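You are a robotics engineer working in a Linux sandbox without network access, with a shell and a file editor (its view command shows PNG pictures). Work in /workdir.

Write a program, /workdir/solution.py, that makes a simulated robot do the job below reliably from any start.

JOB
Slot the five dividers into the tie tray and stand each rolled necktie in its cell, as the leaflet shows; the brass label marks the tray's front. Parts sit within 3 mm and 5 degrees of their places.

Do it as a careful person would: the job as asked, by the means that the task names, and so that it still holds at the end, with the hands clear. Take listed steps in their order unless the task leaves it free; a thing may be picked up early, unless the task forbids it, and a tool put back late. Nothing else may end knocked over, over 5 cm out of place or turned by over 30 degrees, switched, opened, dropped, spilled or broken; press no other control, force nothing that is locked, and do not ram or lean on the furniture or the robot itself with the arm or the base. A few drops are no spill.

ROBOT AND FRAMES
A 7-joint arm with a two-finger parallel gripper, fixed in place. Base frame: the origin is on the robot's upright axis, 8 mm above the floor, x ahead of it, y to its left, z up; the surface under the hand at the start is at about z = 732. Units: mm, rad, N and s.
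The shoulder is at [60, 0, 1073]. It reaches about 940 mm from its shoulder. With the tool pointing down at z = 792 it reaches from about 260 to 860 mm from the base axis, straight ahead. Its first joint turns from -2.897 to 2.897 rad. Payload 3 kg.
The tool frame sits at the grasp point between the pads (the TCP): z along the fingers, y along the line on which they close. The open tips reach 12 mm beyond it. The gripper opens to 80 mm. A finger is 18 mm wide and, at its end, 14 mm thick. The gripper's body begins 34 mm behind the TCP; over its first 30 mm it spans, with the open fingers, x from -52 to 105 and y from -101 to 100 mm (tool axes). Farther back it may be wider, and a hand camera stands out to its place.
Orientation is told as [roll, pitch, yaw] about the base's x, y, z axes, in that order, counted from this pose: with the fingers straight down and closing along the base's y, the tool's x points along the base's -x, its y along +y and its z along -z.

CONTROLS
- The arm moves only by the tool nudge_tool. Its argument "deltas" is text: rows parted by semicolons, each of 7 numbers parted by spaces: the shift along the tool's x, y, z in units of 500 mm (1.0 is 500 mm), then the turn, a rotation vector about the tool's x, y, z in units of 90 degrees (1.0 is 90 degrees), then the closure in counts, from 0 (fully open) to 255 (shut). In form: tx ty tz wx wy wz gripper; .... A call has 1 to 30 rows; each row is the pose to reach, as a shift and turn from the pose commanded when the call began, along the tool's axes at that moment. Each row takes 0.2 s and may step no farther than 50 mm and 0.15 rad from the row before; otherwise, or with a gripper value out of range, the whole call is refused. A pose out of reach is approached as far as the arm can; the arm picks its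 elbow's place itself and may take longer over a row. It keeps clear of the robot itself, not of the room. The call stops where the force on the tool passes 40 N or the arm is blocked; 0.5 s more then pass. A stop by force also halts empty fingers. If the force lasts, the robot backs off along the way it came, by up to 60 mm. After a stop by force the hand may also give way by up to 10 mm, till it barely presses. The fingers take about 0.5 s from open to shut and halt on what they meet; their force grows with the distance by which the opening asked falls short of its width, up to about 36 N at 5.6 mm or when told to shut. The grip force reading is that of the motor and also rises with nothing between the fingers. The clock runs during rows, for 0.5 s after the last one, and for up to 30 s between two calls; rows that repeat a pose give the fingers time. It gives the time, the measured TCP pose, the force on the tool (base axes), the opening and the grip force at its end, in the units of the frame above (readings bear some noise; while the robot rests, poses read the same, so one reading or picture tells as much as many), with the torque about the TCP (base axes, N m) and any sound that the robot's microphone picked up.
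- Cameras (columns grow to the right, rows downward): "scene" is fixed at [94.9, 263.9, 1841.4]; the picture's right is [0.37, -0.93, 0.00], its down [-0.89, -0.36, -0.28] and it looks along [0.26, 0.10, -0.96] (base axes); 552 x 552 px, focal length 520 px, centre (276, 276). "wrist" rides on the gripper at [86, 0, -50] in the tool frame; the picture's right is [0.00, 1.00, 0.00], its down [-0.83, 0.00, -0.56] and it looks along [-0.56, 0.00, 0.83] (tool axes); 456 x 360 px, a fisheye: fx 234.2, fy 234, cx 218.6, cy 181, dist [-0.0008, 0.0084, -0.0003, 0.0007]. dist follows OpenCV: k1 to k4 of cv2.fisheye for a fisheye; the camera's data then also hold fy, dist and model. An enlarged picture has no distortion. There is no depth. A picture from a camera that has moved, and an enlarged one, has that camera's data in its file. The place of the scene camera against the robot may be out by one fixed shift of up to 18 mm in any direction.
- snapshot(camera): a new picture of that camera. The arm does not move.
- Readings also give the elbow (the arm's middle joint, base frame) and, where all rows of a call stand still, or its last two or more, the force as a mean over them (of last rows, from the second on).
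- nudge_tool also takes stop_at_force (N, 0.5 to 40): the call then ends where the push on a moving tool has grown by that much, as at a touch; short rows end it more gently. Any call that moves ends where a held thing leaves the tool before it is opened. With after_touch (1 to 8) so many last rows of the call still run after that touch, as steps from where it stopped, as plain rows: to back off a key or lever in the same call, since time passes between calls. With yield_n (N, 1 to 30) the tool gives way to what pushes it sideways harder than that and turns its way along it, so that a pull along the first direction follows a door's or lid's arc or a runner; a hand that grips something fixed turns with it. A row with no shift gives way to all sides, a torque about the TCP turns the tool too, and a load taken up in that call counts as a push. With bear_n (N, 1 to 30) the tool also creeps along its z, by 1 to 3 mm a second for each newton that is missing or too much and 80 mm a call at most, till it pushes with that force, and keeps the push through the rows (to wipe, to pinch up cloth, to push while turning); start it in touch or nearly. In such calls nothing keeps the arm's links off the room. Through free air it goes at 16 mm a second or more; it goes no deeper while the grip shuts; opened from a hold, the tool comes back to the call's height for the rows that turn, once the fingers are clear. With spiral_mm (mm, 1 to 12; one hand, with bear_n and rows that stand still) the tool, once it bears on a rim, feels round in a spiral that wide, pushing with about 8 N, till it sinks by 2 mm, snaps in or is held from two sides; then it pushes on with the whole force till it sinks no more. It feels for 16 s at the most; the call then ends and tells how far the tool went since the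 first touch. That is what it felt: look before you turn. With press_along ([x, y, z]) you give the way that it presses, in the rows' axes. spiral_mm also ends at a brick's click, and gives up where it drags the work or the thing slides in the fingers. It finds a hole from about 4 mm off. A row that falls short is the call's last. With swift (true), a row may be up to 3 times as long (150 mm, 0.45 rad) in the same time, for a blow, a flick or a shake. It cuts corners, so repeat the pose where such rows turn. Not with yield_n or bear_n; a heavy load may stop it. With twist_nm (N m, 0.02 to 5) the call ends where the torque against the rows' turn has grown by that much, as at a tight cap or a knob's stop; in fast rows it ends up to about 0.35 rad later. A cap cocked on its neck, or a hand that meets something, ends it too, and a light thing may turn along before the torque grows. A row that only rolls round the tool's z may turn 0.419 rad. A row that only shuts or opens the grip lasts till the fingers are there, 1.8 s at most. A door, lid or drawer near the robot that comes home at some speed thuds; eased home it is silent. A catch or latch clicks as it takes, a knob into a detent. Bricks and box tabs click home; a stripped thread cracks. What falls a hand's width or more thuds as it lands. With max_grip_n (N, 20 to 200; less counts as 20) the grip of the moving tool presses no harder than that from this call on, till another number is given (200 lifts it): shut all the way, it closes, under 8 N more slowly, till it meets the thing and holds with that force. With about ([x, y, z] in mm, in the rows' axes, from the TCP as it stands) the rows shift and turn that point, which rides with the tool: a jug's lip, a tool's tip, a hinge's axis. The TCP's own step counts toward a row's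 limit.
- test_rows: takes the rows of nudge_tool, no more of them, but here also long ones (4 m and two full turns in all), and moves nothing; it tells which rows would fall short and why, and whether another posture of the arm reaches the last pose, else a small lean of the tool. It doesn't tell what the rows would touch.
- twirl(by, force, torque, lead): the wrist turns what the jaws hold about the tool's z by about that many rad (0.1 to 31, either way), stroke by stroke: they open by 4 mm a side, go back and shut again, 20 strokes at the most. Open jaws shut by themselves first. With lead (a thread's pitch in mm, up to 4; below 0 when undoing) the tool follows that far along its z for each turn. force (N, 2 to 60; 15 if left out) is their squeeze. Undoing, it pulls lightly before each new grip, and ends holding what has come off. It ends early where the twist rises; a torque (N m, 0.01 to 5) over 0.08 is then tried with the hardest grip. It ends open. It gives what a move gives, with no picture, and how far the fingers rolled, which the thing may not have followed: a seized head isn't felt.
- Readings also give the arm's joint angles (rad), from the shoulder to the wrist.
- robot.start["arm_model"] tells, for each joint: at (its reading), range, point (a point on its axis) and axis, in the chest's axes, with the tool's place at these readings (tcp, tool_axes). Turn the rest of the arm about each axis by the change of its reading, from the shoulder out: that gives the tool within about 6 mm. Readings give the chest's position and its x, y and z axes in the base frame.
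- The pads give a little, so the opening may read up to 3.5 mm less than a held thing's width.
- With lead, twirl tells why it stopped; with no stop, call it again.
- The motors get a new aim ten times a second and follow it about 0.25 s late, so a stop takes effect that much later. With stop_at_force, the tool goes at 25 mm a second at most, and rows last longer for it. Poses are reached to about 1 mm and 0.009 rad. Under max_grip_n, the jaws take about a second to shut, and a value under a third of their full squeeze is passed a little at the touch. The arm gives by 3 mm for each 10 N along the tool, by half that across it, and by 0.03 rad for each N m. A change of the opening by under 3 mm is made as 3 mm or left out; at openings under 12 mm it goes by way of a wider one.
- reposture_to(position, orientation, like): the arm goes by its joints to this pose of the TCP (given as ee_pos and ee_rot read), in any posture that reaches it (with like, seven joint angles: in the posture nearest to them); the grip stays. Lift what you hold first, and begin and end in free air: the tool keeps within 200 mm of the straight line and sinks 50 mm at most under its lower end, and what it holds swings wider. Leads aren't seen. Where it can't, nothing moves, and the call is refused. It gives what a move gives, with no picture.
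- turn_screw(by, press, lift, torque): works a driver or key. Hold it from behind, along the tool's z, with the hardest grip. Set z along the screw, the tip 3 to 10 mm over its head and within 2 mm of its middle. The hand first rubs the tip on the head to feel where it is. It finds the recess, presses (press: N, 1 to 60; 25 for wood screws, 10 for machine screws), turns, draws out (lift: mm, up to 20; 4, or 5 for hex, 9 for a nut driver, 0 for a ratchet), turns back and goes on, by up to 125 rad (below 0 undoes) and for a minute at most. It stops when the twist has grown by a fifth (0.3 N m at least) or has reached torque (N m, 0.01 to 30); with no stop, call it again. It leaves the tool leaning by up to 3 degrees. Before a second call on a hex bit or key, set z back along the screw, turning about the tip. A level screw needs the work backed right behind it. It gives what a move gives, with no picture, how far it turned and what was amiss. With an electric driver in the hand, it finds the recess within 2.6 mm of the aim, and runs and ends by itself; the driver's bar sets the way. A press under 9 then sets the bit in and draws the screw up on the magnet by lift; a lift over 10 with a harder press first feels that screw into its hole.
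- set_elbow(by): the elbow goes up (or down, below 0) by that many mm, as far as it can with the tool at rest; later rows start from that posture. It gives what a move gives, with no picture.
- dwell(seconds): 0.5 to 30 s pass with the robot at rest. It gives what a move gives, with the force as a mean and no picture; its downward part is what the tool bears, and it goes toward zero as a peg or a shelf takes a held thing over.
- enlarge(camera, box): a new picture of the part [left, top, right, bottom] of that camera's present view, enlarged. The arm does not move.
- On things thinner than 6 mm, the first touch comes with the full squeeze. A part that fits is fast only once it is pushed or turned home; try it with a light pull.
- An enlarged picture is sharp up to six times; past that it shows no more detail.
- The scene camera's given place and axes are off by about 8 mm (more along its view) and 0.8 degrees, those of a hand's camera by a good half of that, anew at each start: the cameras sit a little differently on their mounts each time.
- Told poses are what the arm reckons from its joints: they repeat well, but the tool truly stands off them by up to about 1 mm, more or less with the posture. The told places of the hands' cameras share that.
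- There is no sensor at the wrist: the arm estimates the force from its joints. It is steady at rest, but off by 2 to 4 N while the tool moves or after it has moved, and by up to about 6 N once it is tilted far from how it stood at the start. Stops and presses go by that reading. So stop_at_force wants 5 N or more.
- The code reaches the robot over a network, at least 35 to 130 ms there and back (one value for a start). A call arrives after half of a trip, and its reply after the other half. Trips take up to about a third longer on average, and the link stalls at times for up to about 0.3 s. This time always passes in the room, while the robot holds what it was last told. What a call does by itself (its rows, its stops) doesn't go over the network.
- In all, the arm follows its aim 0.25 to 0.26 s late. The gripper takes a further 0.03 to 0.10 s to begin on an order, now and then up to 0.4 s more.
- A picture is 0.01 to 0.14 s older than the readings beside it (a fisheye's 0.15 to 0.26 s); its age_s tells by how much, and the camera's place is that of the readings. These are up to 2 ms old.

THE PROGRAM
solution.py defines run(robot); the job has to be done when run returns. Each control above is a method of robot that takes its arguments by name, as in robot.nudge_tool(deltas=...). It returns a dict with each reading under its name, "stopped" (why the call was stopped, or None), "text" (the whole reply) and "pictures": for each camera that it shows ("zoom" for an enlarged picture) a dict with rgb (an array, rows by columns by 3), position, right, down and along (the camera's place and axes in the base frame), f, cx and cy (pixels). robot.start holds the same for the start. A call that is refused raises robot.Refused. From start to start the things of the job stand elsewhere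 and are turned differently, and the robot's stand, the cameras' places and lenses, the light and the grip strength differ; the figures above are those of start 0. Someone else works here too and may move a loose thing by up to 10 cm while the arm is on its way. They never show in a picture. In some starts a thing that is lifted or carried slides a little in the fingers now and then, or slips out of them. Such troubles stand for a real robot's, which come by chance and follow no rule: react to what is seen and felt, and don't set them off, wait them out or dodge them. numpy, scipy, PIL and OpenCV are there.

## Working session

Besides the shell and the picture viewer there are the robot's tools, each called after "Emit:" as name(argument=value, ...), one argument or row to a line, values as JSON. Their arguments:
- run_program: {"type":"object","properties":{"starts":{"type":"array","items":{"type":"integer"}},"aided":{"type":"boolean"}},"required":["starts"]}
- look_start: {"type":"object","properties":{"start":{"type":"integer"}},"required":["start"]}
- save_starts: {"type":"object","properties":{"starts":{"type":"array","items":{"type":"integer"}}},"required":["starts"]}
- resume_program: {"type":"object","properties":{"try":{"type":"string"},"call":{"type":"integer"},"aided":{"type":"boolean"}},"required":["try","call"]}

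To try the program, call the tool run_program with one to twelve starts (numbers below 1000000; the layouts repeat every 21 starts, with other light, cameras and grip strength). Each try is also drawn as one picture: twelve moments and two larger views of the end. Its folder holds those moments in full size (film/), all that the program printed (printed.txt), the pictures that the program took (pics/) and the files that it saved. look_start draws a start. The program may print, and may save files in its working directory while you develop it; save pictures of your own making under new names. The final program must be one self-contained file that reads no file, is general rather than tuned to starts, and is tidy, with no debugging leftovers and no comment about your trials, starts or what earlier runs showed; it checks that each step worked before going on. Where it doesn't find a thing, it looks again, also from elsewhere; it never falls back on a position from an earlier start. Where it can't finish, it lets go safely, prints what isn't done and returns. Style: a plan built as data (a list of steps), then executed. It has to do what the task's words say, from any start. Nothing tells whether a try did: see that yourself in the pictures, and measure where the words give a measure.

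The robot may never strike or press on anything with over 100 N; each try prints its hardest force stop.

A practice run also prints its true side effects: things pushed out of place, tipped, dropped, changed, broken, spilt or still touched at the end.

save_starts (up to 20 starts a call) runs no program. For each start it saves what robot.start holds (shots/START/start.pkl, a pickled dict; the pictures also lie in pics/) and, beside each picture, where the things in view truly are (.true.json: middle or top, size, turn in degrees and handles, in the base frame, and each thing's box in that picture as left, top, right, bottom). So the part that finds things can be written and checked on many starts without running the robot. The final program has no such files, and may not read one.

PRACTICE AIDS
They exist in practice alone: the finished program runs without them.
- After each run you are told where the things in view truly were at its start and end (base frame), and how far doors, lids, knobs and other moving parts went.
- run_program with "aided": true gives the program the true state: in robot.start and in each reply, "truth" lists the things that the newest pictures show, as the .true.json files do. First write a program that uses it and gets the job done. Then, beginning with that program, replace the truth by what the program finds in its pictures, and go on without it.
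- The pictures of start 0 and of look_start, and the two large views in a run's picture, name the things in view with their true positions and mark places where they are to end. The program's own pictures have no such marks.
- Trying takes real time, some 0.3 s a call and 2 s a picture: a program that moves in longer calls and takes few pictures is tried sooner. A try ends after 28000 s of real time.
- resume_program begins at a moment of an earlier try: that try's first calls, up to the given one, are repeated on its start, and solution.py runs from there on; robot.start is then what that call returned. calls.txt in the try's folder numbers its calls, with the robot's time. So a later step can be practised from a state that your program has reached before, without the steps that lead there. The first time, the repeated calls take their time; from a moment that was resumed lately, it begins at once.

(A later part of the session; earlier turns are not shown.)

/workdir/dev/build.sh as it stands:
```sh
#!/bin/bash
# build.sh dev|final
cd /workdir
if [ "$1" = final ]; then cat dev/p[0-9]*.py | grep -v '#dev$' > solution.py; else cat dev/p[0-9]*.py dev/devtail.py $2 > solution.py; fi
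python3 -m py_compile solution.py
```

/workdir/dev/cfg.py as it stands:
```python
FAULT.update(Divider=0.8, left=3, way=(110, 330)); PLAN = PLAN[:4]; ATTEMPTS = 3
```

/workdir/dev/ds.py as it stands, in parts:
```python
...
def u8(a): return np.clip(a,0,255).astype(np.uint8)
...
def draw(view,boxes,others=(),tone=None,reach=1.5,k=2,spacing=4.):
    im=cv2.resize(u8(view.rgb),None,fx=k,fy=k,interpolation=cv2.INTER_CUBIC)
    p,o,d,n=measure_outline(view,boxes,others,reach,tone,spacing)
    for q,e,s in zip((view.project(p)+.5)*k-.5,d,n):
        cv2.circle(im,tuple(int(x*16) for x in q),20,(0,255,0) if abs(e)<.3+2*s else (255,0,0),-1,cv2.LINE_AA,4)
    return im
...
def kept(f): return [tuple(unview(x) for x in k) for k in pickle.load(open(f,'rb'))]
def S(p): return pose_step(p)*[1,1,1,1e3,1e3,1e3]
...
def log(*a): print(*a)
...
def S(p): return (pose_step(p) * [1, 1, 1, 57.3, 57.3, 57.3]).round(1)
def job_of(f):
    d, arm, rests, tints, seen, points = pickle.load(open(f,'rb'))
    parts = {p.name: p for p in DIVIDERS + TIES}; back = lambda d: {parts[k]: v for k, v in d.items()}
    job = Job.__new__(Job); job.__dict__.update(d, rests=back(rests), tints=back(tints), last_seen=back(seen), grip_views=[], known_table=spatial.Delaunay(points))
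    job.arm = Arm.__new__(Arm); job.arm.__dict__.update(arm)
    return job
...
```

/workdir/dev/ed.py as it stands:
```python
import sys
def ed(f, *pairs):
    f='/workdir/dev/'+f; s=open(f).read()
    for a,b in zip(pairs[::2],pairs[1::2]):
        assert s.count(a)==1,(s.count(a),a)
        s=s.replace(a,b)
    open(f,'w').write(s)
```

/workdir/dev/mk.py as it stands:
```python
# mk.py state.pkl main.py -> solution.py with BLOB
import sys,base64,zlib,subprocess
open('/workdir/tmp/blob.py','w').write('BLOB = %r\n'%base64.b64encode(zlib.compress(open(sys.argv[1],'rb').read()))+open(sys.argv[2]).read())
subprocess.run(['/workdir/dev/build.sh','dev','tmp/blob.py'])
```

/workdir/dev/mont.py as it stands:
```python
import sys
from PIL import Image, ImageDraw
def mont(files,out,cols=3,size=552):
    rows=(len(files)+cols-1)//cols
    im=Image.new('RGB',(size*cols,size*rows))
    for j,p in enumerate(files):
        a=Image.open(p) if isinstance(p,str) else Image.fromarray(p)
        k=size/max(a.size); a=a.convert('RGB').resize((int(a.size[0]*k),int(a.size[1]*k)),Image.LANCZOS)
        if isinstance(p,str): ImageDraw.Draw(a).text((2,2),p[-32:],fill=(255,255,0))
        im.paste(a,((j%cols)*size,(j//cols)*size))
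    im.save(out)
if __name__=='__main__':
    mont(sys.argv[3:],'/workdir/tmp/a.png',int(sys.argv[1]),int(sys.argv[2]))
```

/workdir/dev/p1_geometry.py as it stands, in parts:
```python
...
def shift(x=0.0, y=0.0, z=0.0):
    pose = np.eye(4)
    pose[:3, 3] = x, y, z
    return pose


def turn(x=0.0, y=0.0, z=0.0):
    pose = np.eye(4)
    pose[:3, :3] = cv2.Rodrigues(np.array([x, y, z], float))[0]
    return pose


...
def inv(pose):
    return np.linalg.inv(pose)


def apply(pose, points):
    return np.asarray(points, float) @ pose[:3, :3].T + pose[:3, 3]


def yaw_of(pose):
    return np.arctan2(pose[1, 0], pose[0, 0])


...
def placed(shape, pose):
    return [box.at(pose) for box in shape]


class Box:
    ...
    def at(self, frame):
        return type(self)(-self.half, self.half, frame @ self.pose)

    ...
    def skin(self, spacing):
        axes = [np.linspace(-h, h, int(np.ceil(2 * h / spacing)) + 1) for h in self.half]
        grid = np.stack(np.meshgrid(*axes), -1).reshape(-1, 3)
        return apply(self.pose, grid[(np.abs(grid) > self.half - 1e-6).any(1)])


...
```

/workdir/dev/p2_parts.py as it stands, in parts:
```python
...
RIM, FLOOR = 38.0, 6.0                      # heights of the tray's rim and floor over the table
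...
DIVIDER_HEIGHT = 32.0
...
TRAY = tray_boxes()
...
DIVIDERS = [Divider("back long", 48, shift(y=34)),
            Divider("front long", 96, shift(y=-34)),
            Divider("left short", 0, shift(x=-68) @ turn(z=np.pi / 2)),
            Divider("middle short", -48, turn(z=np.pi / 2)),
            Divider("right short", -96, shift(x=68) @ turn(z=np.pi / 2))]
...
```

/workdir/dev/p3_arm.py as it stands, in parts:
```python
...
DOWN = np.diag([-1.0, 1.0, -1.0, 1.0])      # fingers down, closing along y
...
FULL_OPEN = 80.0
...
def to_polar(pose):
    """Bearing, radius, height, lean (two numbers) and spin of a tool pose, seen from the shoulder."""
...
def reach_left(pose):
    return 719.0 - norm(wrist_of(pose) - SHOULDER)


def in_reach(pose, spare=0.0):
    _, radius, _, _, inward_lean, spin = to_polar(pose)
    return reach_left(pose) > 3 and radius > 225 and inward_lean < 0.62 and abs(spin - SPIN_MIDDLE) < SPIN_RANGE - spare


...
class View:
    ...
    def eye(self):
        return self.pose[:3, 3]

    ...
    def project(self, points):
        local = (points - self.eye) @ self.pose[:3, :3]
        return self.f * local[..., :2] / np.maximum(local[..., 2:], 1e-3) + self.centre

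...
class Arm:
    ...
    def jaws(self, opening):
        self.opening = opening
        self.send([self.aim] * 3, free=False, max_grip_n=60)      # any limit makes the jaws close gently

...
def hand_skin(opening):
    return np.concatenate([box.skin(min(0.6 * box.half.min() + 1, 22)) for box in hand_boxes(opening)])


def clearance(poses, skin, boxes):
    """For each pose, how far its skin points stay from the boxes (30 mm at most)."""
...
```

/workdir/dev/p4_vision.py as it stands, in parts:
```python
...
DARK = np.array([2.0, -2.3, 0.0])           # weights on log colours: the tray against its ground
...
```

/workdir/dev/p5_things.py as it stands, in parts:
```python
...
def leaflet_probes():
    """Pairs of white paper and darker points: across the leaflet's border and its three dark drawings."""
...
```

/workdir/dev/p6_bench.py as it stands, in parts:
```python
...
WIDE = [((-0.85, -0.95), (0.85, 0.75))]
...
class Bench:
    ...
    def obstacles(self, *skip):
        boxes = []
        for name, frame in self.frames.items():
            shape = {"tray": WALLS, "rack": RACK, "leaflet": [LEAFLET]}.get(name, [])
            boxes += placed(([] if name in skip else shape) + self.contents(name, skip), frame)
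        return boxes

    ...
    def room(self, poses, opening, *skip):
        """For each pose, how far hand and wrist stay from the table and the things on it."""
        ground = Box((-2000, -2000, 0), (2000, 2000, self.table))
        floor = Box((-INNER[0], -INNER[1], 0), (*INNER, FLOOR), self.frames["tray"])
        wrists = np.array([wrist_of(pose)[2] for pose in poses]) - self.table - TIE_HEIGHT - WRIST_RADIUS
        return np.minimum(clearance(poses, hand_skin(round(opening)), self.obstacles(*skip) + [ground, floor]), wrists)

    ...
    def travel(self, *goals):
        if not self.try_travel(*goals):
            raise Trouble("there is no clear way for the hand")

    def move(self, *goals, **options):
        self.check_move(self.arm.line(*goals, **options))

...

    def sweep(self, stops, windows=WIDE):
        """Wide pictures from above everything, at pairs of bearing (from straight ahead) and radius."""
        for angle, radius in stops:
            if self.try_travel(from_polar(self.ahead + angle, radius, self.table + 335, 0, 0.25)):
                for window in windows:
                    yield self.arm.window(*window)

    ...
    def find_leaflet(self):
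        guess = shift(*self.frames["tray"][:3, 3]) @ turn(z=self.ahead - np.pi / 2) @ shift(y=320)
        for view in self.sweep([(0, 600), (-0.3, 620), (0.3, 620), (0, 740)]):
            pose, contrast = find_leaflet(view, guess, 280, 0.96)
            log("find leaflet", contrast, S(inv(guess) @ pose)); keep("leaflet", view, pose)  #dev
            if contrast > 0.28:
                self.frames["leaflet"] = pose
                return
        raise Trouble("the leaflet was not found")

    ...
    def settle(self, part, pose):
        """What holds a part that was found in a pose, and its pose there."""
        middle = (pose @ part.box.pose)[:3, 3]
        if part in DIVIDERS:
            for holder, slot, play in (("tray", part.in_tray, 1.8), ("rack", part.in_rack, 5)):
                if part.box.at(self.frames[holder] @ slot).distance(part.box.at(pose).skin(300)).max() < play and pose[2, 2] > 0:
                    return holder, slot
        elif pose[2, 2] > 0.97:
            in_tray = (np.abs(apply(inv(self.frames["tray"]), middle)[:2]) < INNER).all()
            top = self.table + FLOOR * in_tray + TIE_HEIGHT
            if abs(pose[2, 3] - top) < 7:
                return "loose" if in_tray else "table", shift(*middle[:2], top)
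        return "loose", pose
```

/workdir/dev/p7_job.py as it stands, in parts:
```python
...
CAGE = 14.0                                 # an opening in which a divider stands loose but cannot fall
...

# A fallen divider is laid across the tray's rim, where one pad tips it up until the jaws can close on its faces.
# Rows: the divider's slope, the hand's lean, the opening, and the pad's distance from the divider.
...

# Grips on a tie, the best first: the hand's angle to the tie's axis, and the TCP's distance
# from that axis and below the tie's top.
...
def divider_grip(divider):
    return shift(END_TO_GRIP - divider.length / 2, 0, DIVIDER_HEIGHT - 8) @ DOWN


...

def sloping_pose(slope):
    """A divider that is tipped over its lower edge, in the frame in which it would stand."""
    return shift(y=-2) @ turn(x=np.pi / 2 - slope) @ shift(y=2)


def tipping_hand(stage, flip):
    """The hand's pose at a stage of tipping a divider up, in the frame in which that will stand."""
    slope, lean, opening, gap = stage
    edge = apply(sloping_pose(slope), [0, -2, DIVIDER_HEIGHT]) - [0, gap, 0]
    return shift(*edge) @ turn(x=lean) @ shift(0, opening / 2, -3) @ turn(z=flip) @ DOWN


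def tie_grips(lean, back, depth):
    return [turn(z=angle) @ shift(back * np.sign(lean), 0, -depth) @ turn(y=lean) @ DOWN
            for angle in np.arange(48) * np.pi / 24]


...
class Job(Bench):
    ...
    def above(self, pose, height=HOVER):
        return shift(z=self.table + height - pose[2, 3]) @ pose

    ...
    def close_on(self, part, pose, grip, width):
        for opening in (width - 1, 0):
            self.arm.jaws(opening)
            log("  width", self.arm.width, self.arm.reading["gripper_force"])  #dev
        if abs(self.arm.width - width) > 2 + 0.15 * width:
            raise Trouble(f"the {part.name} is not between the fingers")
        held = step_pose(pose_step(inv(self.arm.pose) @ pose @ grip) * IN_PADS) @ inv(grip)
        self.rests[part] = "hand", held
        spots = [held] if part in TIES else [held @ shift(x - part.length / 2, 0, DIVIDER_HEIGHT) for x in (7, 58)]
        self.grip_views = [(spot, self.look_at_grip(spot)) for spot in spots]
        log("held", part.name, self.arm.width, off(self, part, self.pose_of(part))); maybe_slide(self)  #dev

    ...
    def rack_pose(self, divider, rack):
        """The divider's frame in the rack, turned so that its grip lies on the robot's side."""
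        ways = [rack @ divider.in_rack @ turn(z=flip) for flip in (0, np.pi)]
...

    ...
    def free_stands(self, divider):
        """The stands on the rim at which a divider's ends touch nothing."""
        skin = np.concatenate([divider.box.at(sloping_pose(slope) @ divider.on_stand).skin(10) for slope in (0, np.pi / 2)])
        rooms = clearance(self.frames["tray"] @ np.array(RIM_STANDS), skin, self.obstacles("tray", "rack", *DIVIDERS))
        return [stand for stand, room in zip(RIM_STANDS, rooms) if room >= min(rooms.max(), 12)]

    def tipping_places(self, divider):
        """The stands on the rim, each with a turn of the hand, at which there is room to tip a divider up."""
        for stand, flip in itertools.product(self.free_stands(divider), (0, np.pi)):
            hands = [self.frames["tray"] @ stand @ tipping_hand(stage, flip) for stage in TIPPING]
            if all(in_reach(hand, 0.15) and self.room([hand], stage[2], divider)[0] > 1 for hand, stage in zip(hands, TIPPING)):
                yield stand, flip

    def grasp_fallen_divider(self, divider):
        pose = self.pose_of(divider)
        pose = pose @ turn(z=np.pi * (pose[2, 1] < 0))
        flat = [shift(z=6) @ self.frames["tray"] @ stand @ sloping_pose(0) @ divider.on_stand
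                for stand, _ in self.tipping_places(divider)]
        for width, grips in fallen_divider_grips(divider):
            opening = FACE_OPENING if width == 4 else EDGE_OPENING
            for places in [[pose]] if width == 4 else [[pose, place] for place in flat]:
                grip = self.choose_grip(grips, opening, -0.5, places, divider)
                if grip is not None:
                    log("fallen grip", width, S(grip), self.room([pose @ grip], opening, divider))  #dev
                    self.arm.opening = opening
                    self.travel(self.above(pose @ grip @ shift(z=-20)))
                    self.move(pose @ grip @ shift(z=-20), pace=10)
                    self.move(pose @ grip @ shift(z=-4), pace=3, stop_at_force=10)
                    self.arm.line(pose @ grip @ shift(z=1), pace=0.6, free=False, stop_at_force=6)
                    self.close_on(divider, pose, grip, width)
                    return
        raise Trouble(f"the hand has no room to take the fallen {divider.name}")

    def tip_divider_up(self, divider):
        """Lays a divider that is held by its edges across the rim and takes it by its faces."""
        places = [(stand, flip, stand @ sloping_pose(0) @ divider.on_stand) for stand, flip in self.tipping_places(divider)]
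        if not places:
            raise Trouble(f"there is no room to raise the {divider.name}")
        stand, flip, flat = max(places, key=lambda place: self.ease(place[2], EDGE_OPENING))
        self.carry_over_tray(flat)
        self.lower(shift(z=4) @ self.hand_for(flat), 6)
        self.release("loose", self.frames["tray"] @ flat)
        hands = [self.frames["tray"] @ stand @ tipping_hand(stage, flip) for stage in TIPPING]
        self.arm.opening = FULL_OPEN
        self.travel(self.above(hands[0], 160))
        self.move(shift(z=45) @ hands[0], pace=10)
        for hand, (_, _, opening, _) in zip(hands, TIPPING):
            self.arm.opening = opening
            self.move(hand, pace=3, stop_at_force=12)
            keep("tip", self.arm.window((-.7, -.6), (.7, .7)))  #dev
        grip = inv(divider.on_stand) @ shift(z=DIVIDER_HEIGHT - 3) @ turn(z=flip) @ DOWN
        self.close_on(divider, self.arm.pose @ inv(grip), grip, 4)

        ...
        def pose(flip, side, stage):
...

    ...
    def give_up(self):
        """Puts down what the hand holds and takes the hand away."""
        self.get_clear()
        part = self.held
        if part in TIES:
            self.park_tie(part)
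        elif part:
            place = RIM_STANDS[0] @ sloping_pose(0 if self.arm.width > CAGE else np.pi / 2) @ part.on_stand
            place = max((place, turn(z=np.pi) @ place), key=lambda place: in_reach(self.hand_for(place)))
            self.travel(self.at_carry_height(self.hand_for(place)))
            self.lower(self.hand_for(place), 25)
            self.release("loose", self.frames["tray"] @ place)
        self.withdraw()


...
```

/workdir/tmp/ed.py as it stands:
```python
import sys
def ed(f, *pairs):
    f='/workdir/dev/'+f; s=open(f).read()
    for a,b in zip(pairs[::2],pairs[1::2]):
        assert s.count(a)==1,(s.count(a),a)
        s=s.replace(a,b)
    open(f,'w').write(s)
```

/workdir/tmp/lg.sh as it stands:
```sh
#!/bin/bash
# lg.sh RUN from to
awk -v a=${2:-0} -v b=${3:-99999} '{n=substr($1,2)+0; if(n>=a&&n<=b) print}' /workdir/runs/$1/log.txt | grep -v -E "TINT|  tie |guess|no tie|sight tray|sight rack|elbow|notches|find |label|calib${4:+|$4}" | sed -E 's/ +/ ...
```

View /workdir/tmp/a.png

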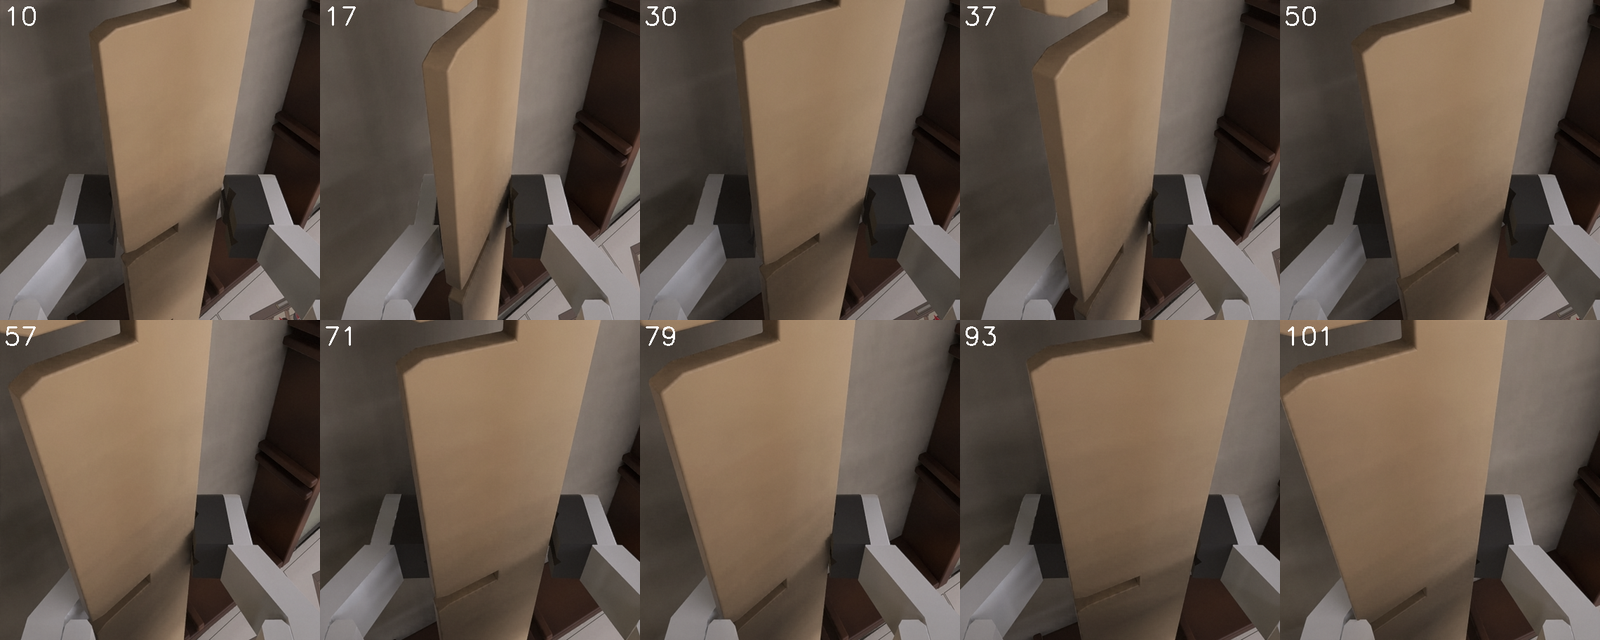

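```bash
cd /workdir && python3 - <<'E'
import sys; sys.path.insert(0,'/workdir/dev')
from ed import ed
s=open('/workdir/dev/p7_job.py').read()
a=s[s.index("# A fallen divider is laid"):s.index("# Grips on a tie")]
b=s[s.index("def sloping_pose"):s.index("def tie_grips")]
ed('p7_job.py',a,'''# A fallen divider is laid across the tray's rim. There the leaning hand closes on it step by step: one pad
# stops its lower edge and the other slips under it and tips it up. Rows: the hand's lean, the opening,
# the stopping pad's distance from that edge, and how far its tip reaches past the edge.
RIM_STANDS = [turn(z=flip) @ shift(x, 0, RIM) @ turn(z=np.pi / 2) for x in (12, -56, -104, 80) for flip in (0, np.pi)]
LYING = shift(0, -2, 2) @ turn(x=np.pi / 2)
TIPPING = [(0, 60, 14, 8), (0, 38, 3, 8), (0.58, 38, 4.5, 3), (0.58, 33, 2, 6), (0.58, 29.5, 2, 6),
           (0.58, 26, 2, 5.5), (0.58, 22.5, 2, 5), (0.58, 19, 2, 4), (0.58, 15.5, 2, 3.5), (0.58, 12, 3, 3)]

''',b,'''def tipping_hand(stage, flip):
    """The hand's pose at a stage of tipping a divider up, in the frame of its stand."""
    lean, opening, gap, past = stage
    return shift(0, -2, 4) @ turn(x=lean) @ shift(0, gap - opening / 2, 12 - past) @ turn(z=flip) @ DOWN


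''','''divider.box.at(sloping_pose(slope) @ divider.on_stand).skin(10) for slope in (0, np.pi / 2)]''','''divider.box.at(way @ divider.on_stand).skin(10) for way in (LYING, np.eye(4))]''',
'''self.room([hand], stage[2], divider)[0] > 1 for''','''self.room([hand], stage[1], divider)[0] > 1 for''',
'''@ stand @ sloping_pose(0) @ divider.on_stand
''','''@ stand @ LYING @ divider.on_stand
''','''stand @ sloping_pose(0) @ divider.on_stand) for''','''stand @ LYING @ divider.on_stand) for''',
'''        self.arm.opening = FULL_OPEN
        self.travel(self.above(hands[0], 160))
        self.move(shift(z=45) @ hands[0], pace=10)
        for hand, (_, _, opening, _) in zip(hands, TIPPING):
''','''        self.travel(self.above(hands[0]))
        self.move(shift(z=30) @ hands[0], pace=10)
        for hand, (_, opening, _, _) in zip(hands, TIPPING):
''','''shift(z=DIVIDER_HEIGHT - 3) @ turn(z=flip)''','''shift(z=12) @ turn(z=flip)''',
'''sloping_pose(0 if self.arm.width > CAGE else np.pi / 2) @''','''(LYING if self.arm.width > CAGE else np.eye(4)) @''',
'''pose @ grip @ shift(z=1), pace=0.6''','''pose @ grip @ shift(z=2.5), pace=0.6''',
'''        for opening in (width - 1, 0):
            self.arm.jaws(opening)
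            log("  width", self.arm.width, self.arm.reading["gripper_force"])  #dev
''','''        for opening in (width + 5, 0):
            self.arm.jaws(opening)
''')
ed('p6_bench.py','''                    return holder, slot
''','''                    return holder, slot
            flat = shift(*middle) @ turn(z=yaw_of(pose)) @ turn(x=np.sign(pose[2, 1]) * np.pi / 2) @ inv(part.box.pose)
            for level in self.table + 2 + np.array([0, FLOOR, RIM]):
                if abs(middle[2] - level) < 2.5 and abs(pose[2, 0]) < 0.015 and abs(pose[2, 2]) < 0.2:
                    return "loose", shift(z=level - middle[2]) @ flat
''')
E
cat > tmp/e6.py <<'E'
exec(open('/workdir/dev/ds.py').read())
job=job_of(sorted(glob.glob('/workdir/runs/021_start20/state*.pkl'))[-1])
d=DIVIDERS[0]; g=job.rack_pose(d,job.frames['rack'])@divider_grip(d)
print(job.drawn, reach_left(g), to_polar(job.above(g)), in_reach(job.above(g)), job.room([g,job.above(g)],26), to_polar(job.arm.aim))
for b in job.obstacles():
    c=clearance([job.above(g)],hand_skin(26),[b])[0]
    if c<20: print(c,b.half,S(b.pose))
print(S(job.frames['leaflet']))
E
python3 tmp/e6.py; grep leaflet runs/021_start20/log.txt
```

```text
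39.97683383566739 20.087677664343232 [  1.22 779.3  868.13   0.    -0.     1.43] True [-13.46 -13.13] [  1.33 646.39 868.16   0.    -0.     1.31]
-13.126244031877896 [214.  154.   13.5] [555.6 743.3 860.4  59.5   9.2  15.9]
[558.6 733.8 733.1   0.    0.   17.5]
[6] find leaflet 0.27 [-66.1 -17.9   0.    0.    0.   55.9]
[9] find leaflet 0.38 [61.7 37.8  0.   0.   0.  -9.5]
[30] find leaflet 0.28 [-70.7 -24.4   0.    0.    0.   55.9]
```

```bash
cd /workdir && grep -h "find leaflet" runs/01[89]*/log.txt runs/02[01]*/log.txt | awk '{printf "%s ", $4}'; cat > tmp/e7.py <<'E'
exec(open('/workdir/dev/ds.py').read())
ims=[]
for r in sys.argv[1:]:
  for k in kept(f'/workdir/runs/{r}/data.pkl'):
    if k[0]=='leaflet':
        v,pose=k[1:3]; im=u8(v.rgb).copy(); p=v.project(apply(pose,leaflet_probes()))
        for i,q in enumerate(p): cv2.circle(im,tuple(int(x) for x in q),1,(0,255,0) if i<len(p)/2 else (255,0,0),-1)
        ims.append(im)
mont(ims,'/workdir/tmp/a.png',3,456)
E
python3 tmp/e7.py 021_start20
```

```text
0.4 0.39 0.42 0.42 0.28 0.43 0.25 0.43 0.29 0.34 0.36 0.42 0.36 0.37 0.47 0.47 0.35 0.35 0.36 0.36 0.38 0.4 0.44 0.44 0.52 0.54 0.36 0.38 0.4 0.39 0.41 0.39 0.34 0.38 0.36 0.38 0.4 0.39 0.35 0.38 0.39 0.39 0.39 0.38 0.53 0.49 0.5 0.5 0.39 0.39 0.53 0.51 0.27 0.38 0.28 
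```

View /workdir/tmp/a.png

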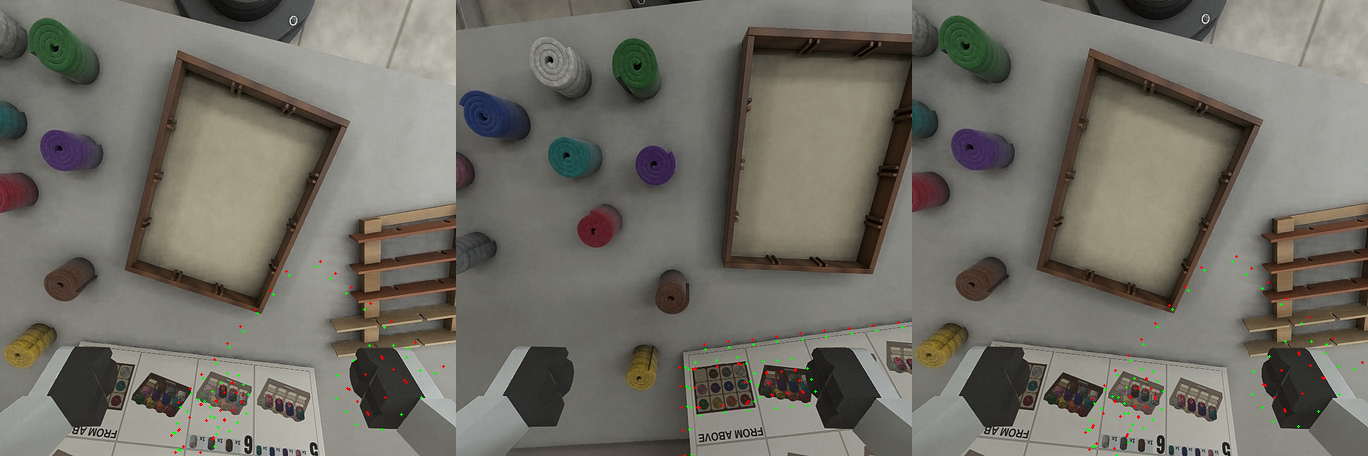

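```bash
cd /workdir && python3 - <<'E'
import sys; sys.path.insert(0,'/workdir/dev')
from ed import ed
ed('p6_bench.py','''    def sweep(self, stops, windows=WIDE):''','''    def sweep(self, stops, windows=WIDE, height=335, lean=0.25):''',
'''self.table + 335, 0, 0.25)''','''self.table + height, 0, lean)''',
'''        for view in self.sweep([(0, 600), (-0.3, 620), (0.3, 620), (0, 740)]):
''','''        radius = to_polar(guess @ DOWN)[1] - 350
        for view in self.sweep([(angle, radius) for angle in (-0.1, -0.35, 0.15)], height=420, lean=-0.2):
''','''            if contrast > 0.28:''','''            if contrast > 0.35:''')
E
dev/build.sh dev dev/cfg.py
```

```text
(no output)
```

Emit:
run_program(
  starts=[17,19,20,0,1],
  aided=true,
)

```text
start 17: the program ran to its end; ended at 729 s after 561 calls; force stops 0; side effects: none; picture: runs/023_start17/film.png
truly, at the start (base frame, mm): tie tray middle [420.0, 483.0, 760.0], turned 49.0 degrees; long divider middle [170.0, 710.0, 763.0], turned -53.0 degrees; long divider middle [208.0, 739.0, 763.0], turned -53.0 degrees; short divider middle [55.0, 623.0, 763.0], turned -53.0 degrees; short divider middle [93.0, 652.0, 763.0], turned -53.0 degrees; short divider middle [131.0, 681.0, 763.0], turned -53.0 degrees; rolled necktie middle [571.0, 62.0, 771.0], turned 14.0 degrees; rolled necktie middle [673.0, -10.0, 771.0], turned 2.0 degrees; rolled necktie middle [650.0, 160.0, 771.0], turned 77.0 degrees; rolled necktie middle [407.0, 186.0, 771.0], turned -34.0 degrees; rolled necktie middle [807.0, 249.0, 771.0], turned 72.0 degrees; rolled necktie middle [516.0, 328.0, 771.0], turned -32.0 degrees; rolled necktie middle [520.0, 131.0, 771.0], turned 122.0 degrees; rolled necktie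 middle [661.0, 396.0, 771.0], turned -38.0 degrees; rolled necktie middle [779.0, 128.0, 771.0], turned -28.0 degrees; rolled necktie middle [644.0, 275.0, 771.0], turned -102.0 degrees
truly, at the end (base frame, mm): tie tray middle [418.0, 478.0, 760.0], turned 49.0 degrees; long divider middle [392.0, 501.0, 763.0], turned -131.0 degrees; long divider middle [443.0, 456.0, 763.0], turned -131.0 degrees; short divider middle [54.0, 623.0, 763.0], turned -53.0 degrees; short divider middle [93.0, 652.0, 763.0], turned -53.0 degrees; short divider middle [373.0, 427.0, 763.0], turned -41.0 degrees; rolled necktie middle [571.0, 62.0, 771.0], turned 14.0 degrees; rolled necktie middle [673.0, -10.0, 771.0], turned 2.0 degrees; rolled necktie middle [650.0, 160.0, 771.0], turned 77.0 degrees; rolled necktie middle [407.0, 186.0, 771.0], turned -34.0 degrees; rolled necktie middle [807.0, 249.0, 771.0], turned 72.0 degrees; rolled necktie middle [516.0, 328.0, 771.0], turned -32.0 degrees; rolled necktie middle [520.0, 131.0, 771.0], turned 122.0 degrees; rolled necktie middle [661.0, 396.0, 771.0], turned -38.0 degrees; rolled necktie middle [779.0, 128.0, 771.0], turned -28.0 degrees; rolled necktie middle [644.0, 275.0, 771.0], turned -102.0 degrees
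slot in the back long divider: the back long divider has slipped out of the fingers
slot in the front long divider: the front long divider has slipped out of the fingers
slot in the left short divider: the left short divider has slipped out of the fingers
slot in the left short divider: the left short divider has slipped out of the fingers
Done.

start 19: the program ran to its end; ended at 898 s after 718 calls; force stops 0; side effects: none; picture: runs/023_start19/film.png
truly, at the start (base frame, mm): tie tray middle [420.0, 404.0, 762.0], turned -44.0 degrees; long divider middle [226.0, 688.0, 765.0], turned -35.0 degrees; long divider middle [254.0, 727.0, 765.0], turned -35.0 degrees; short divider middle [144.0, 570.0, 765.0], turned -35.0 degrees; short divider middle [171.0, 609.0, 765.0], turned -35.0 degrees; short divider middle [199.0, 649.0, 765.0], turned -35.0 degrees; rolled necktie middle [667.0, 377.0, 773.0], turned 40.0 degrees; rolled necktie middle [608.0, 36.0, 773.0], turned 6.0 degrees; rolled necktie middle [776.0, 337.0, 773.0], turned 166.0 degrees; rolled necktie middle [452.0, 103.0, 773.0], turned 44.0 degrees; rolled necktie middle [693.0, -99.0, 773.0], turned -23.0 degrees; rolled necktie middle [834.0, 175.0, 773.0], turned -136.0 degrees; rolled necktie middle [661.0, 166.0, 773.0], turned -44.0 degrees; rolled necktie middle [575.0, 183.0, 773.0], turned 46.0 degrees; rolled necktie middle [489.0, 201.0, 773.0], turned -37.0 degrees; rolled necktie middle [742.0, 225.0, 773.0], turned 140.0 degrees
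truly, at the end (base frame, mm): tie tray middle [420.0, 394.0, 762.0], turned -43.0 degrees; long divider middle [444.0, 419.0, 765.0], turned -43.0 degrees; long divider middle [397.0, 370.0, 765.0], turned 137.0 degrees; short divider middle [142.0, 568.0, 765.0], turned -35.0 degrees; short divider middle [170.0, 608.0, 765.0], turned -35.0 degrees; short divider middle [371.0, 442.0, 765.0], turned -133.0 degrees; rolled necktie middle [667.0, 377.0, 773.0], turned 40.0 degrees; rolled necktie middle [608.0, 36.0, 773.0], turned 6.0 degrees; rolled necktie middle [776.0, 337.0, 773.0], turned 166.0 degrees; rolled necktie middle [452.0, 103.0, 773.0], turned 44.0 degrees; rolled necktie middle [693.0, -99.0, 773.0], turned -23.0 degrees; rolled necktie middle [834.0, 175.0, 773.0], turned -136.0 degrees; rolled necktie middle [661.0, 166.0, 773.0], turned -44.0 degrees; rolled necktie middle [575.0, 183.0, 773.0], turned 46.0 degrees; rolled necktie middle [489.0, 201.0, 773.0], turned -37.0 degrees; rolled necktie middle [742.0, 225.0, 773.0], turned 140.0 degrees
slot in the back long divider: the back long divider has slipped out of the fingers
slot in the back long divider: the hand was stopped (stopped in row 8: the force on the tool changed by as
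slot in the front long divider: the front long divider has slipped out of the fingers
slot in the front long divider: the front long divider does not sit in its slots
slot in the left short divider: the left short divider has slipped out of the fingers
Done.

start 20: the program ran to its end; ended at 835 s after 660 calls; force stops 0; side effects: none; picture: runs/023_start20/film.png
truly, at the start (base frame, mm): tie tray middle [429.0, 459.0, 752.0], turned -148.0 degrees; long divider middle [302.0, 788.0, 755.0], turned -29.0 degrees; long divider middle [326.0, 830.0, 755.0], turned -29.0 degrees; short divider middle [233.0, 662.0, 755.0], turned -29.0 degrees; short divider middle [256.0, 704.0, 755.0], turned -29.0 degrees; short divider middle [279.0, 746.0, 755.0], turned -29.0 degrees; rolled necktie middle [657.0, 262.0, 763.0], turned 39.0 degrees; rolled necktie middle [646.0, -11.0, 763.0], turned 175.0 degrees; rolled necktie middle [832.0, 438.0, 763.0], turned -7.0 degrees; rolled necktie middle [469.0, 214.0, 763.0], turned 153.0 degrees; rolled necktie middle [594.0, 193.0, 763.0], turned -19.0 degrees; rolled necktie middle [609.0, 94.0, 763.0], turned 98.0 degrees; rolled necktie middle [543.0, 284.0, 763.0], turned -20.0 degrees; rolled necktie middle [712.0, 52.0, 763.0], turned 69.0 degrees; rolled necktie middle [517.0, 136.0, 763.0], turned -27.0 degrees; rolled necktie middle [802.0, 117.0, 763.0], turned -38.0 degrees
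truly, at the end (base frame, mm): tie tray middle [422.0, 451.0, 752.0], turned -149.0 degrees; long divider middle [440.0, 422.0, 755.0], turned -149.0 degrees; long divider middle [405.0, 479.0, 755.0], turned -149.0 degrees; short divider middle [195.0, 592.0, 755.0], turned -29.0 degrees; short divider middle [218.0, 635.0, 755.0], turned -29.0 degrees; short divider middle [430.0, 476.0, 787.0], turned -58.0 degrees; rolled necktie middle [657.0, 262.0, 763.0], turned 39.0 degrees; rolled necktie middle [646.0, -11.0, 763.0], turned 175.0 degrees; rolled necktie middle [832.0, 438.0, 763.0], turned -7.0 degrees; rolled necktie middle [469.0, 214.0, 763.0], turned 153.0 degrees; rolled necktie middle [594.0, 193.0, 763.0], turned -19.0 degrees; rolled necktie middle [609.0, 94.0, 763.0], turned 98.0 degrees; rolled necktie middle [543.0, 284.0, 763.0], turned -20.0 degrees; rolled necktie middle [712.0, 52.0, 763.0], turned 69.0 degrees; rolled necktie middle [517.0, 136.0, 763.0], turned -27.0 degrees; rolled necktie middle [802.0, 117.0, 763.0], turned -38.0 degrees
slot in the back long divider: the back long divider has slipped out of the fingers
slot in the front long divider: the front long divider has slipped out of the fingers
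slot in the left short divider: the left short divider has slipped out of the fingers
slot in the left short divider: the hand was stopped (stopped in row 6: the force on the tool changed by as
slot in the left short divider: the hand was stopped (stopped in row 8: the force on the tool changed by as
Not done: slot in the left short divider

start 0: the program ran to its end; ended at 743 s after 568 calls; force stops 0; side effects: none; picture: runs/023_start0/film.png
truly, at the start (base frame, mm): tie tray middle [449.0, 371.0, 751.0], turned -54.0 degrees; long divider middle [248.0, 684.0, 754.0], turned -39.0 degrees; long divider middle [278.0, 722.0, 754.0], turned -39.0 degrees; short divider middle [158.0, 571.0, 754.0], turned -39.0 degrees; short divider middle [188.0, 609.0, 754.0], turned -39.0 degrees; short divider middle [218.0, 647.0, 754.0], turned -39.0 degrees; rolled necktie middle [671.0, -14.0, 762.0], turned -22.0 degrees; rolled necktie middle [784.0, 22.0, 762.0], turned 18.0 degrees; rolled necktie middle [676.0, 375.0, 762.0], turned 8.0 degrees; rolled necktie middle [327.0, 261.0, 762.0], turned 137.0 degrees; rolled necktie middle [685.0, 191.0, 762.0], turned 21.0 degrees; rolled necktie middle [481.0, 149.0, 762.0], turned 39.0 degrees; rolled necktie middle [581.0, 189.0, 762.0], turned -131.0 degrees; rolled necktie middle [754.0, 277.0, 762.0], turned -137.0 degrees; rolled necktie middle [800.0, 216.0, 762.0], turned -70.0 degrees; rolled necktie middle [539.0, 93.0, 762.0], turned 18.0 degrees
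truly, at the end (base frame, mm): tie tray middle [451.0, 368.0, 751.0], turned -55.0 degrees; long divider middle [480.0, 388.0, 754.0], turned -55.0 degrees; long divider middle [424.0, 349.0, 754.0], turned 125.0 degrees; short divider middle [162.0, 571.0, 754.0], turned -37.0 degrees; short divider middle [190.0, 610.0, 754.0], turned -37.0 degrees; short divider middle [413.0, 424.0, 754.0], turned -145.0 degrees; rolled necktie middle [671.0, -14.0, 762.0], turned -22.0 degrees; rolled necktie middle [784.0, 22.0, 762.0], turned 18.0 degrees; rolled necktie middle [676.0, 375.0, 762.0], turned 8.0 degrees; rolled necktie middle [327.0, 261.0, 762.0], turned 137.0 degrees; rolled necktie middle [685.0, 191.0, 762.0], turned 21.0 degrees; rolled necktie middle [481.0, 149.0, 762.0], turned 39.0 degrees; rolled necktie middle [581.0, 189.0, 762.0], turned -131.0 degrees; rolled necktie middle [754.0, 277.0, 762.0], turned -137.0 degrees; rolled necktie middle [800.0, 216.0, 762.0], turned -70.0 degrees; rolled necktie middle [539.0, 93.0, 762.0], turned 18.0 degrees
slot in the back long divider: the back long divider has slipped out of the fingers
slot in the back long divider: the back long divider is not between the fingers
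slot in the front long divider: the front long divider has slipped out of the fingers
slot in the left short divider: the left short divider has slipped out of the fingers
Done.

start 1: the program ran to its end; ended at 495 s after 378 calls; force stops 0; side effects: none; picture: runs/023_start1/film.png
truly, at the start (base frame, mm): tie tray middle [421.0, 576.0, 766.0], turned -37.0 degrees; long divider middle [130.0, 700.0, 769.0], turned -35.0 degrees; long divider middle [158.0, 740.0, 769.0], turned -35.0 degrees; short divider middle [47.0, 583.0, 769.0], turned -35.0 degrees; short divider middle [75.0, 622.0, 769.0], turned -35.0 degrees; short divider middle [102.0, 661.0, 769.0], turned -35.0 degrees; rolled necktie middle [606.0, 189.0, 777.0], turned 45.0 degrees; rolled necktie middle [716.0, 219.0, 777.0], turned 31.0 degrees; rolled necktie middle [591.0, 456.0, 777.0], turned -110.0 degrees; rolled necktie middle [660.0, 110.0, 777.0], turned -153.0 degrees; rolled necktie middle [808.0, 426.0, 777.0], turned -41.0 degrees; rolled necktie middle [764.0, 361.0, 777.0], turned -151.0 degrees; rolled necktie middle [498.0, 353.0, 777.0], turned 62.0 degrees; rolled necktie middle [705.0, 538.0, 777.0], turned -153.0 degrees; rolled necktie middle [488.0, 190.0, 777.0], turned -69.0 degrees; rolled necktie middle [567.0, 284.0, 777.0], turned 17.0 degrees
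truly, at the end (base frame, mm): tie tray middle [424.0, 572.0, 766.0], turned -36.0 degrees; long divider middle [445.0, 601.0, 769.0], turned -36.0 degrees; long divider middle [404.0, 546.0, 769.0], turned -36.0 degrees; short divider middle [45.0, 582.0, 769.0], turned -35.0 degrees; short divider middle [73.0, 622.0, 769.0], turned -35.0 degrees; short divider middle [370.0, 613.0, 769.0], turned -126.0 degrees; rolled necktie middle [606.0, 189.0, 777.0], turned 45.0 degrees; rolled necktie middle [716.0, 219.0, 777.0], turned 31.0 degrees; rolled necktie middle [591.0, 456.0, 777.0], turned -110.0 degrees; rolled necktie middle [660.0, 110.0, 777.0], turned -153.0 degrees; rolled necktie middle [808.0, 426.0, 777.0], turned -41.0 degrees; rolled necktie middle [764.0, 361.0, 777.0], turned -151.0 degrees; rolled necktie middle [498.0, 353.0, 777.0], turned 62.0 degrees; rolled necktie middle [705.0, 538.0, 777.0], turned -153.0 degrees; rolled necktie middle [488.0, 190.0, 777.0], turned -69.0 degrees; rolled necktie middle [567.0, 284.0, 777.0], turned 17.0 degrees
slot in the back long divider: the back long divider has slipped out of the fingers
slot in the left short divider: the left short divider has slipped out of the fingers
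Done.
```

```bash
cd /workdir && grep -h "find leaflet" runs/023*/log.txt | awk '{printf "%s ", $4}'; echo; for s in 19 20 0; do echo "## $s"; tmp/lg.sh 023_start$s | grep -B11 -E "TROUBLE.*(stopped|sit|between)" | grep -v "==" | cut -c1-125; done; grep -h "sight rack" runs/023_start0/log.txt | cut -c1-80 | tail -12
```

```text
0.74 0.74 0.73 0.75 0.76 0.79 0.7 0.74 0.78 0.8 
## 19
[111] stray back long divider 5 0.87 [265.3 660.2 762.5 -89.2 30.1 -28.9] ERR[ 0. 0.9 -1.2] -0.4 tilt 90
[133] fallen grip 32 [-121.5 7. 16. 0. 127.3 -127.3] [13.9]
[142] held back long divider 30.8 ERR[ 0.1 0.9 -1.2] -0.5 tilt 90
[177] held back long divider 4.2 ERR[-1.2 1.3 -2.9] -0.4 tilt 33
[186] end 0.53 [ 0.8 0.7 0. 0. 0. -0. ] ERR[ 0.5 0.7 -2.1] 0.5 tilt 0
[188] end 0.55 [ 0. 0.7 -0. 0. 0. -0. ] ERR[ 0.5 0.7 -2.1] 0.5 tilt 0
[190] end 0.54 [ 0. 0.7 -0. 0. 0. -0. ] ERR[ 0.5 0.7 -2.1] 0.5 tilt 0
[195] held back long divider 4.2 ERR[ 0.7 0.4 -2.1] 0.4 tilt 0
[200] slid? 0.5 0.76
[201] slid? 0.0 0.96
[205] !! nudge_tool [481.4, 390.8, 783.3] [2.3, 0.2, -0.5] stopped in row 8: the force on the tool changed by as much as was 
[205] TROUBLE the hand was stopped (stopped in row 8: the force on the tool changed by as much as was asked; the commanded po
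--
[370] held front long divider 31.2 ERR[-1.2 0.7 -2.1] 0.3 tilt 90
[405] held front long divider 4.2 ERR[-0.8 1. -2.5] -0.5 tilt 33
[414] end 0.5 [1. 0.2 0. 0. 0. 0. ] ERR[-0.1 -0. -2.1] -0.4 tilt 0
[416] end 0.53 [0. 0. 0. 0. 0. 0.] ERR[-0.1 -0. -2.1] -0.4 tilt 0
[418] end 0.53 [0. 0. 0. 0. 0. 0.] ERR[-0.1 -0. -2.1] -0.4 tilt 0
[423] held front long divider 4.2 ERR[ 0.1 -0.3 -2.1] -0.4 tilt 0
[428] slid? 0.5 0.8
[429] slid? 0.0 0.96
[435] slid? 0.5 0.74
[436] slid? 1.0 0.89
[443] check end 0.24 [-0. 5.3]
[443] TROUBLE the front long divider does not sit in its slots
## 20
[471] stray left short divider 5 0.8 [394.4 591.9 770.3 34. 106.2 92. ] ERR[0.5 0.3 1. ] 0.3 tilt 92
[496] fallen grip 32 [ 52.5 7. 16. 0. 127.3 -127.3] [18.72]
[505] held left short divider 31.0 ERR[0.5 0.3 1. ] 0.2 tilt 92
[540] held left short divider 4.1 ERR[ 1.3 -2.3 -0.2] 0.3 tilt 34
[549] end 0.31 [-4.8 -0.3 0. 0. -0. 0. ] ERR[ 4.4 -6.2 -0.2] 0.3 tilt 0
[551] end 0.3 [-2.7 5. 0. 0. -0. 0. ] ERR[ 5.9 -8.6 -0.2] 0.3 tilt 0
[553] end 0.29 [-2. 5.5 0. 0. -0. 0. ] ERR[ 6.9 -10.2 -0.2] 0.3 tilt 0
[558] held left short divider 4.1 ERR[ 7.2 -10.1 -0.1] 0.5 tilt 0
[563] slid? -0.5 0.74
[564] slid? 0.0 0.99
[568] !! nudge_tool [497.0, 473.4, 780.3] [-1.4, 0.5, 3.2] stopped in row 6: the force on the tool changed by as much as was 
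[568] TROUBLE the hand was stopped (stopped in row 6: the force on the tool changed by as much as was asked; the commanded po
[631] end 0.35 [ 8.5 -0.7 0. -0. 0. -0. ] ERR[ 3.6 -5.6 15.8] 0.3 tilt 0
[633] end 0.42 [ 3.8 -0.7 0. -0. 0. -0. ] ERR[ 1.6 -2.4 15.8] 0.3 tilt 0
[635] end 0.51 [ 1.8 -0.8 0. -0. 0. -0. ] ERR[ 0.7 -0.9 15.8] 0.3 tilt 0
[640] held left short divider 2.9 ERR[ 1. -1.7 15.8] 0.5 tilt 1
[645] slid? -0.5 0.89
[646] slid? 0.0 0.96
[650] !! nudge_tool [499.3, 473.9, 780.3] [-2.6, -1.6, 4.9] stopped in row 8: the force on the tool changed by as much as was
[650] TROUBLE the hand was stopped (stopped in row 8: the force on the tool changed by as much as was asked; the commanded po
## 0
[59] end 0.39 [-0.5 -0.5 -0. 0. 0. 0. ] ERR[-1.9 0.6 -0.6] 0.3 tilt 0
[65] held back long divider 4.0 ERR[-1.7 0.9 -0.6] 0.2 tilt 0
[68] !! nudge_tool [369.9, 579.2, 838.4] [0.6, 0.9, 1.7] INJECTED 
[68] TROUBLE the back long divider has slipped out of the fingers
[69] LOST back long divider [369.8 579.2 838.4]
[94] stray back long divider 5 0.62 [273.3 664.6 742.8 5.6 -2.5 139.9] ERR[-0.8 0.7 -0.2] -0.0 tilt 5
[109] stray back long divider 5 0.54 [290.9 679.8 794.2 126.6 -43.5 -25.7] ERR[ 7.5 8.2 24.6] -0.1 tilt 5
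[130] fallen grip 32 [121.5 7. 16. 90. -0. 0. ] [3.24]
[138] TROUBLE the back long divider is not between the fingers
[57] sight rack 0.61 0.77 [-1.1 -1.4  0.   0.   0.  -0.2] -
[78] sight rack 0.5 0.84 [ 0.2  0.4  0.  -0.  -0.  -0.1] -
[79] sight rack 0.65 0.83 [ 1.  -0.3  0.  -0.  -0.  -0. ] -
[147] sight rack 0.47 0.66 [-0.1  5.2 -0.  -0.  -0.   3. ] -
[148] sight rack 0.58 0.67 [ 1.2  0.  -0.  -0.  -0.  -0.8] -
[251] sight rack 0.67 0.72 [-1.8 -1.3  0.  -0.   0.  -0.1] -
[272] sight rack 0.5 0.6 [ 0.1 -1.7  0.   0.   0.   0.2] -
[273] sight rack 0.61 0.49 [ 1.   0.2 -0.   0.   0.  -0.5] -
[412] sight rack 0.62 0.78 [-1.6  1.2  0.  -0.   0.   0.5] -
[433] sight rack 0.49 0.65 [ 0.1  0.1  0.   0.  -0.  -0.1] -
[434] sight rack 0.58 0.67 [ 1.5  0.2 -0.   0.   0.  -0.1] -
```

```bash
cd /workdir && python3 tmp/stray.py 023_start0:0:1 -v -d | cut -c1-150; cp tmp/a.png tmp/b.png; awk '{n=substr($1,2)+0; if((n>=196&&n<=199)||(n>=424&&n<=442)) print}' runs/023_start19/log.txt | grep sight; cat > tmp/e1.py <<'E'
exec(open('/workdir/dev/ds.py').read())
ims=[]
for s in sys.argv[1:]:
  s,a,b=s.split(':')
  for k in kept(f'/workdir/runs/{s}/data.pkl'):
    if k[0] in('end','sighttray') and int(a)<=k[1].call<=int(b):
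        if k[0]=='end':
          v,end,found=k[1:]
          im=u8(v.rgb).copy()
          for fr,c in((end,(255,0,0)),(found,(0,255,0))):
            p=v.project(apply(fr,[[10,-2,0],[0,-2,0],[0,2,0],[10,2,0]]))
            cv2.polylines(im,[np.int32(p*16)],False,c,1,cv2.LINE_AA,4)
        else: v=k[1]; im=draw(v,placed(TRAY,k[2]),tone=DARK,k=1)
        cv2.putText(im,f"{s[4:]} {v.call}",(5,25),0,.8,(255,255,255),2)
        ims.append(im)
mont(ims,'/workdir/tmp/a.png',4,400)
E
python3 tmp/e1.py 023_start20:548:553 023_start20:631:631 023_start19:190:200 023_start19:442:443
```

```text
   divider guess [247.6 687.3 741.    0.9   2.4 -40.5] 1.0 0.5 0.43 0.05
   divider guess [477.9 393.1 737.6   5.7   1.2 -54.5] 1.0 0.01 0.03 0.02
   divider guess [ 276.5  722.3  770.3 -167.    58.9   -1.7] 0.55 0.93 0.04 0.62
   divider guess [ 269.3  580.2  747.1 -113.2  -53.    30.3] 0.51 0.32 0.07 0.54
   divider guess [275.6 723.  768.5 169.3 -59.5   2. ] 0.51 0.0 0.01 0.79
   divider guess [ 275.2  662.8  774.7  -60.1 -165.1   -2.9] 0.5 0.81 0.62 0.03
   divider guess [276.9 721.9 770.1  59.6 169.7   2.4] 0.49 0.0 0.0 0.78
   divider guess [252.7 597.9 748.2 -65.1 135.  -57.5] 0.48 0.18 0.16 0.67
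   notches [np.float64(0.1903621155097781), np.float64(0.7309756529257001)]
023_start0 0 94 back long divider span 200 score 0.62 [273.3 664.6 742.8   5.6  -2.5 139.9] tilt 5 err [-0.8  0.7 -0.2] 5 5.9s
   divider guess [246.8 685.8 740.3   0.8   1.8 -39.7] 1.0 0.44 0.45 0.05
   divider guess [477.1 392.5 737.4  -0.    0.  -54.6] 1.0 0.0 0.0 0.0
   divider guess [274.1 662.5 773.  -44.7  21.1 -35.6] 0.51 0.65 0.54 0.0
   divider guess [274.1 662.5 773.  -44.7  21.1 -35.6] 0.51 0.65 0.54 0.0
   divider guess [274.1 662.6 773.  -44.7  21.1 -35.6] 0.5 0.65 0.54 0.0
   divider guess [274.1 662.6 773.  -44.7  21.1 -35.6] 0.5 0.65 0.54 0.0
   divider guess [276.7 660.3 772.7 -44.7  21.1 -35.6] 0.48 0.64 0.52 0.0
   divider guess [274.8 663.8 773.1 -18.4 -66.7 124.6] 0.47 0.57 0.48 0.0
   notches [np.float64(0.20375999463948707), np.float64(0.33052254067507286)]
023_start0 1 109 back long divider span 128 score 0.54 [290.9 679.8 794.2 126.6 -43.5 -25.7] tilt 131 err [ 7.5  8.2 24.6] 5 4.4s
[199] sight tray 0.52 0.9 [ 0.2 -1.1  0.   0.   0.   0.6] ERR[-0.9 -0.1 -2.1] 0.1 tilt 0
[427] sight tray 0.54 0.91 [-0.3 -1.1 -0.   0.  -0.   0.6] ERR[-1.1  0.4 -2.1] 0.2 tilt 0
[439] sight tray 0.52 0.89 [ 0.9 -1.3  0.   0.  -0.   0.1] ERR[-0.4  0.8 -2.1] 0.3 tilt 0
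[442] sight tray 0.5 0.87 [ 0.  -0.5 -0.  -0.   0.   0. ] ERR[-0.7  0.4 -2.1] 0.4 tilt 0
```

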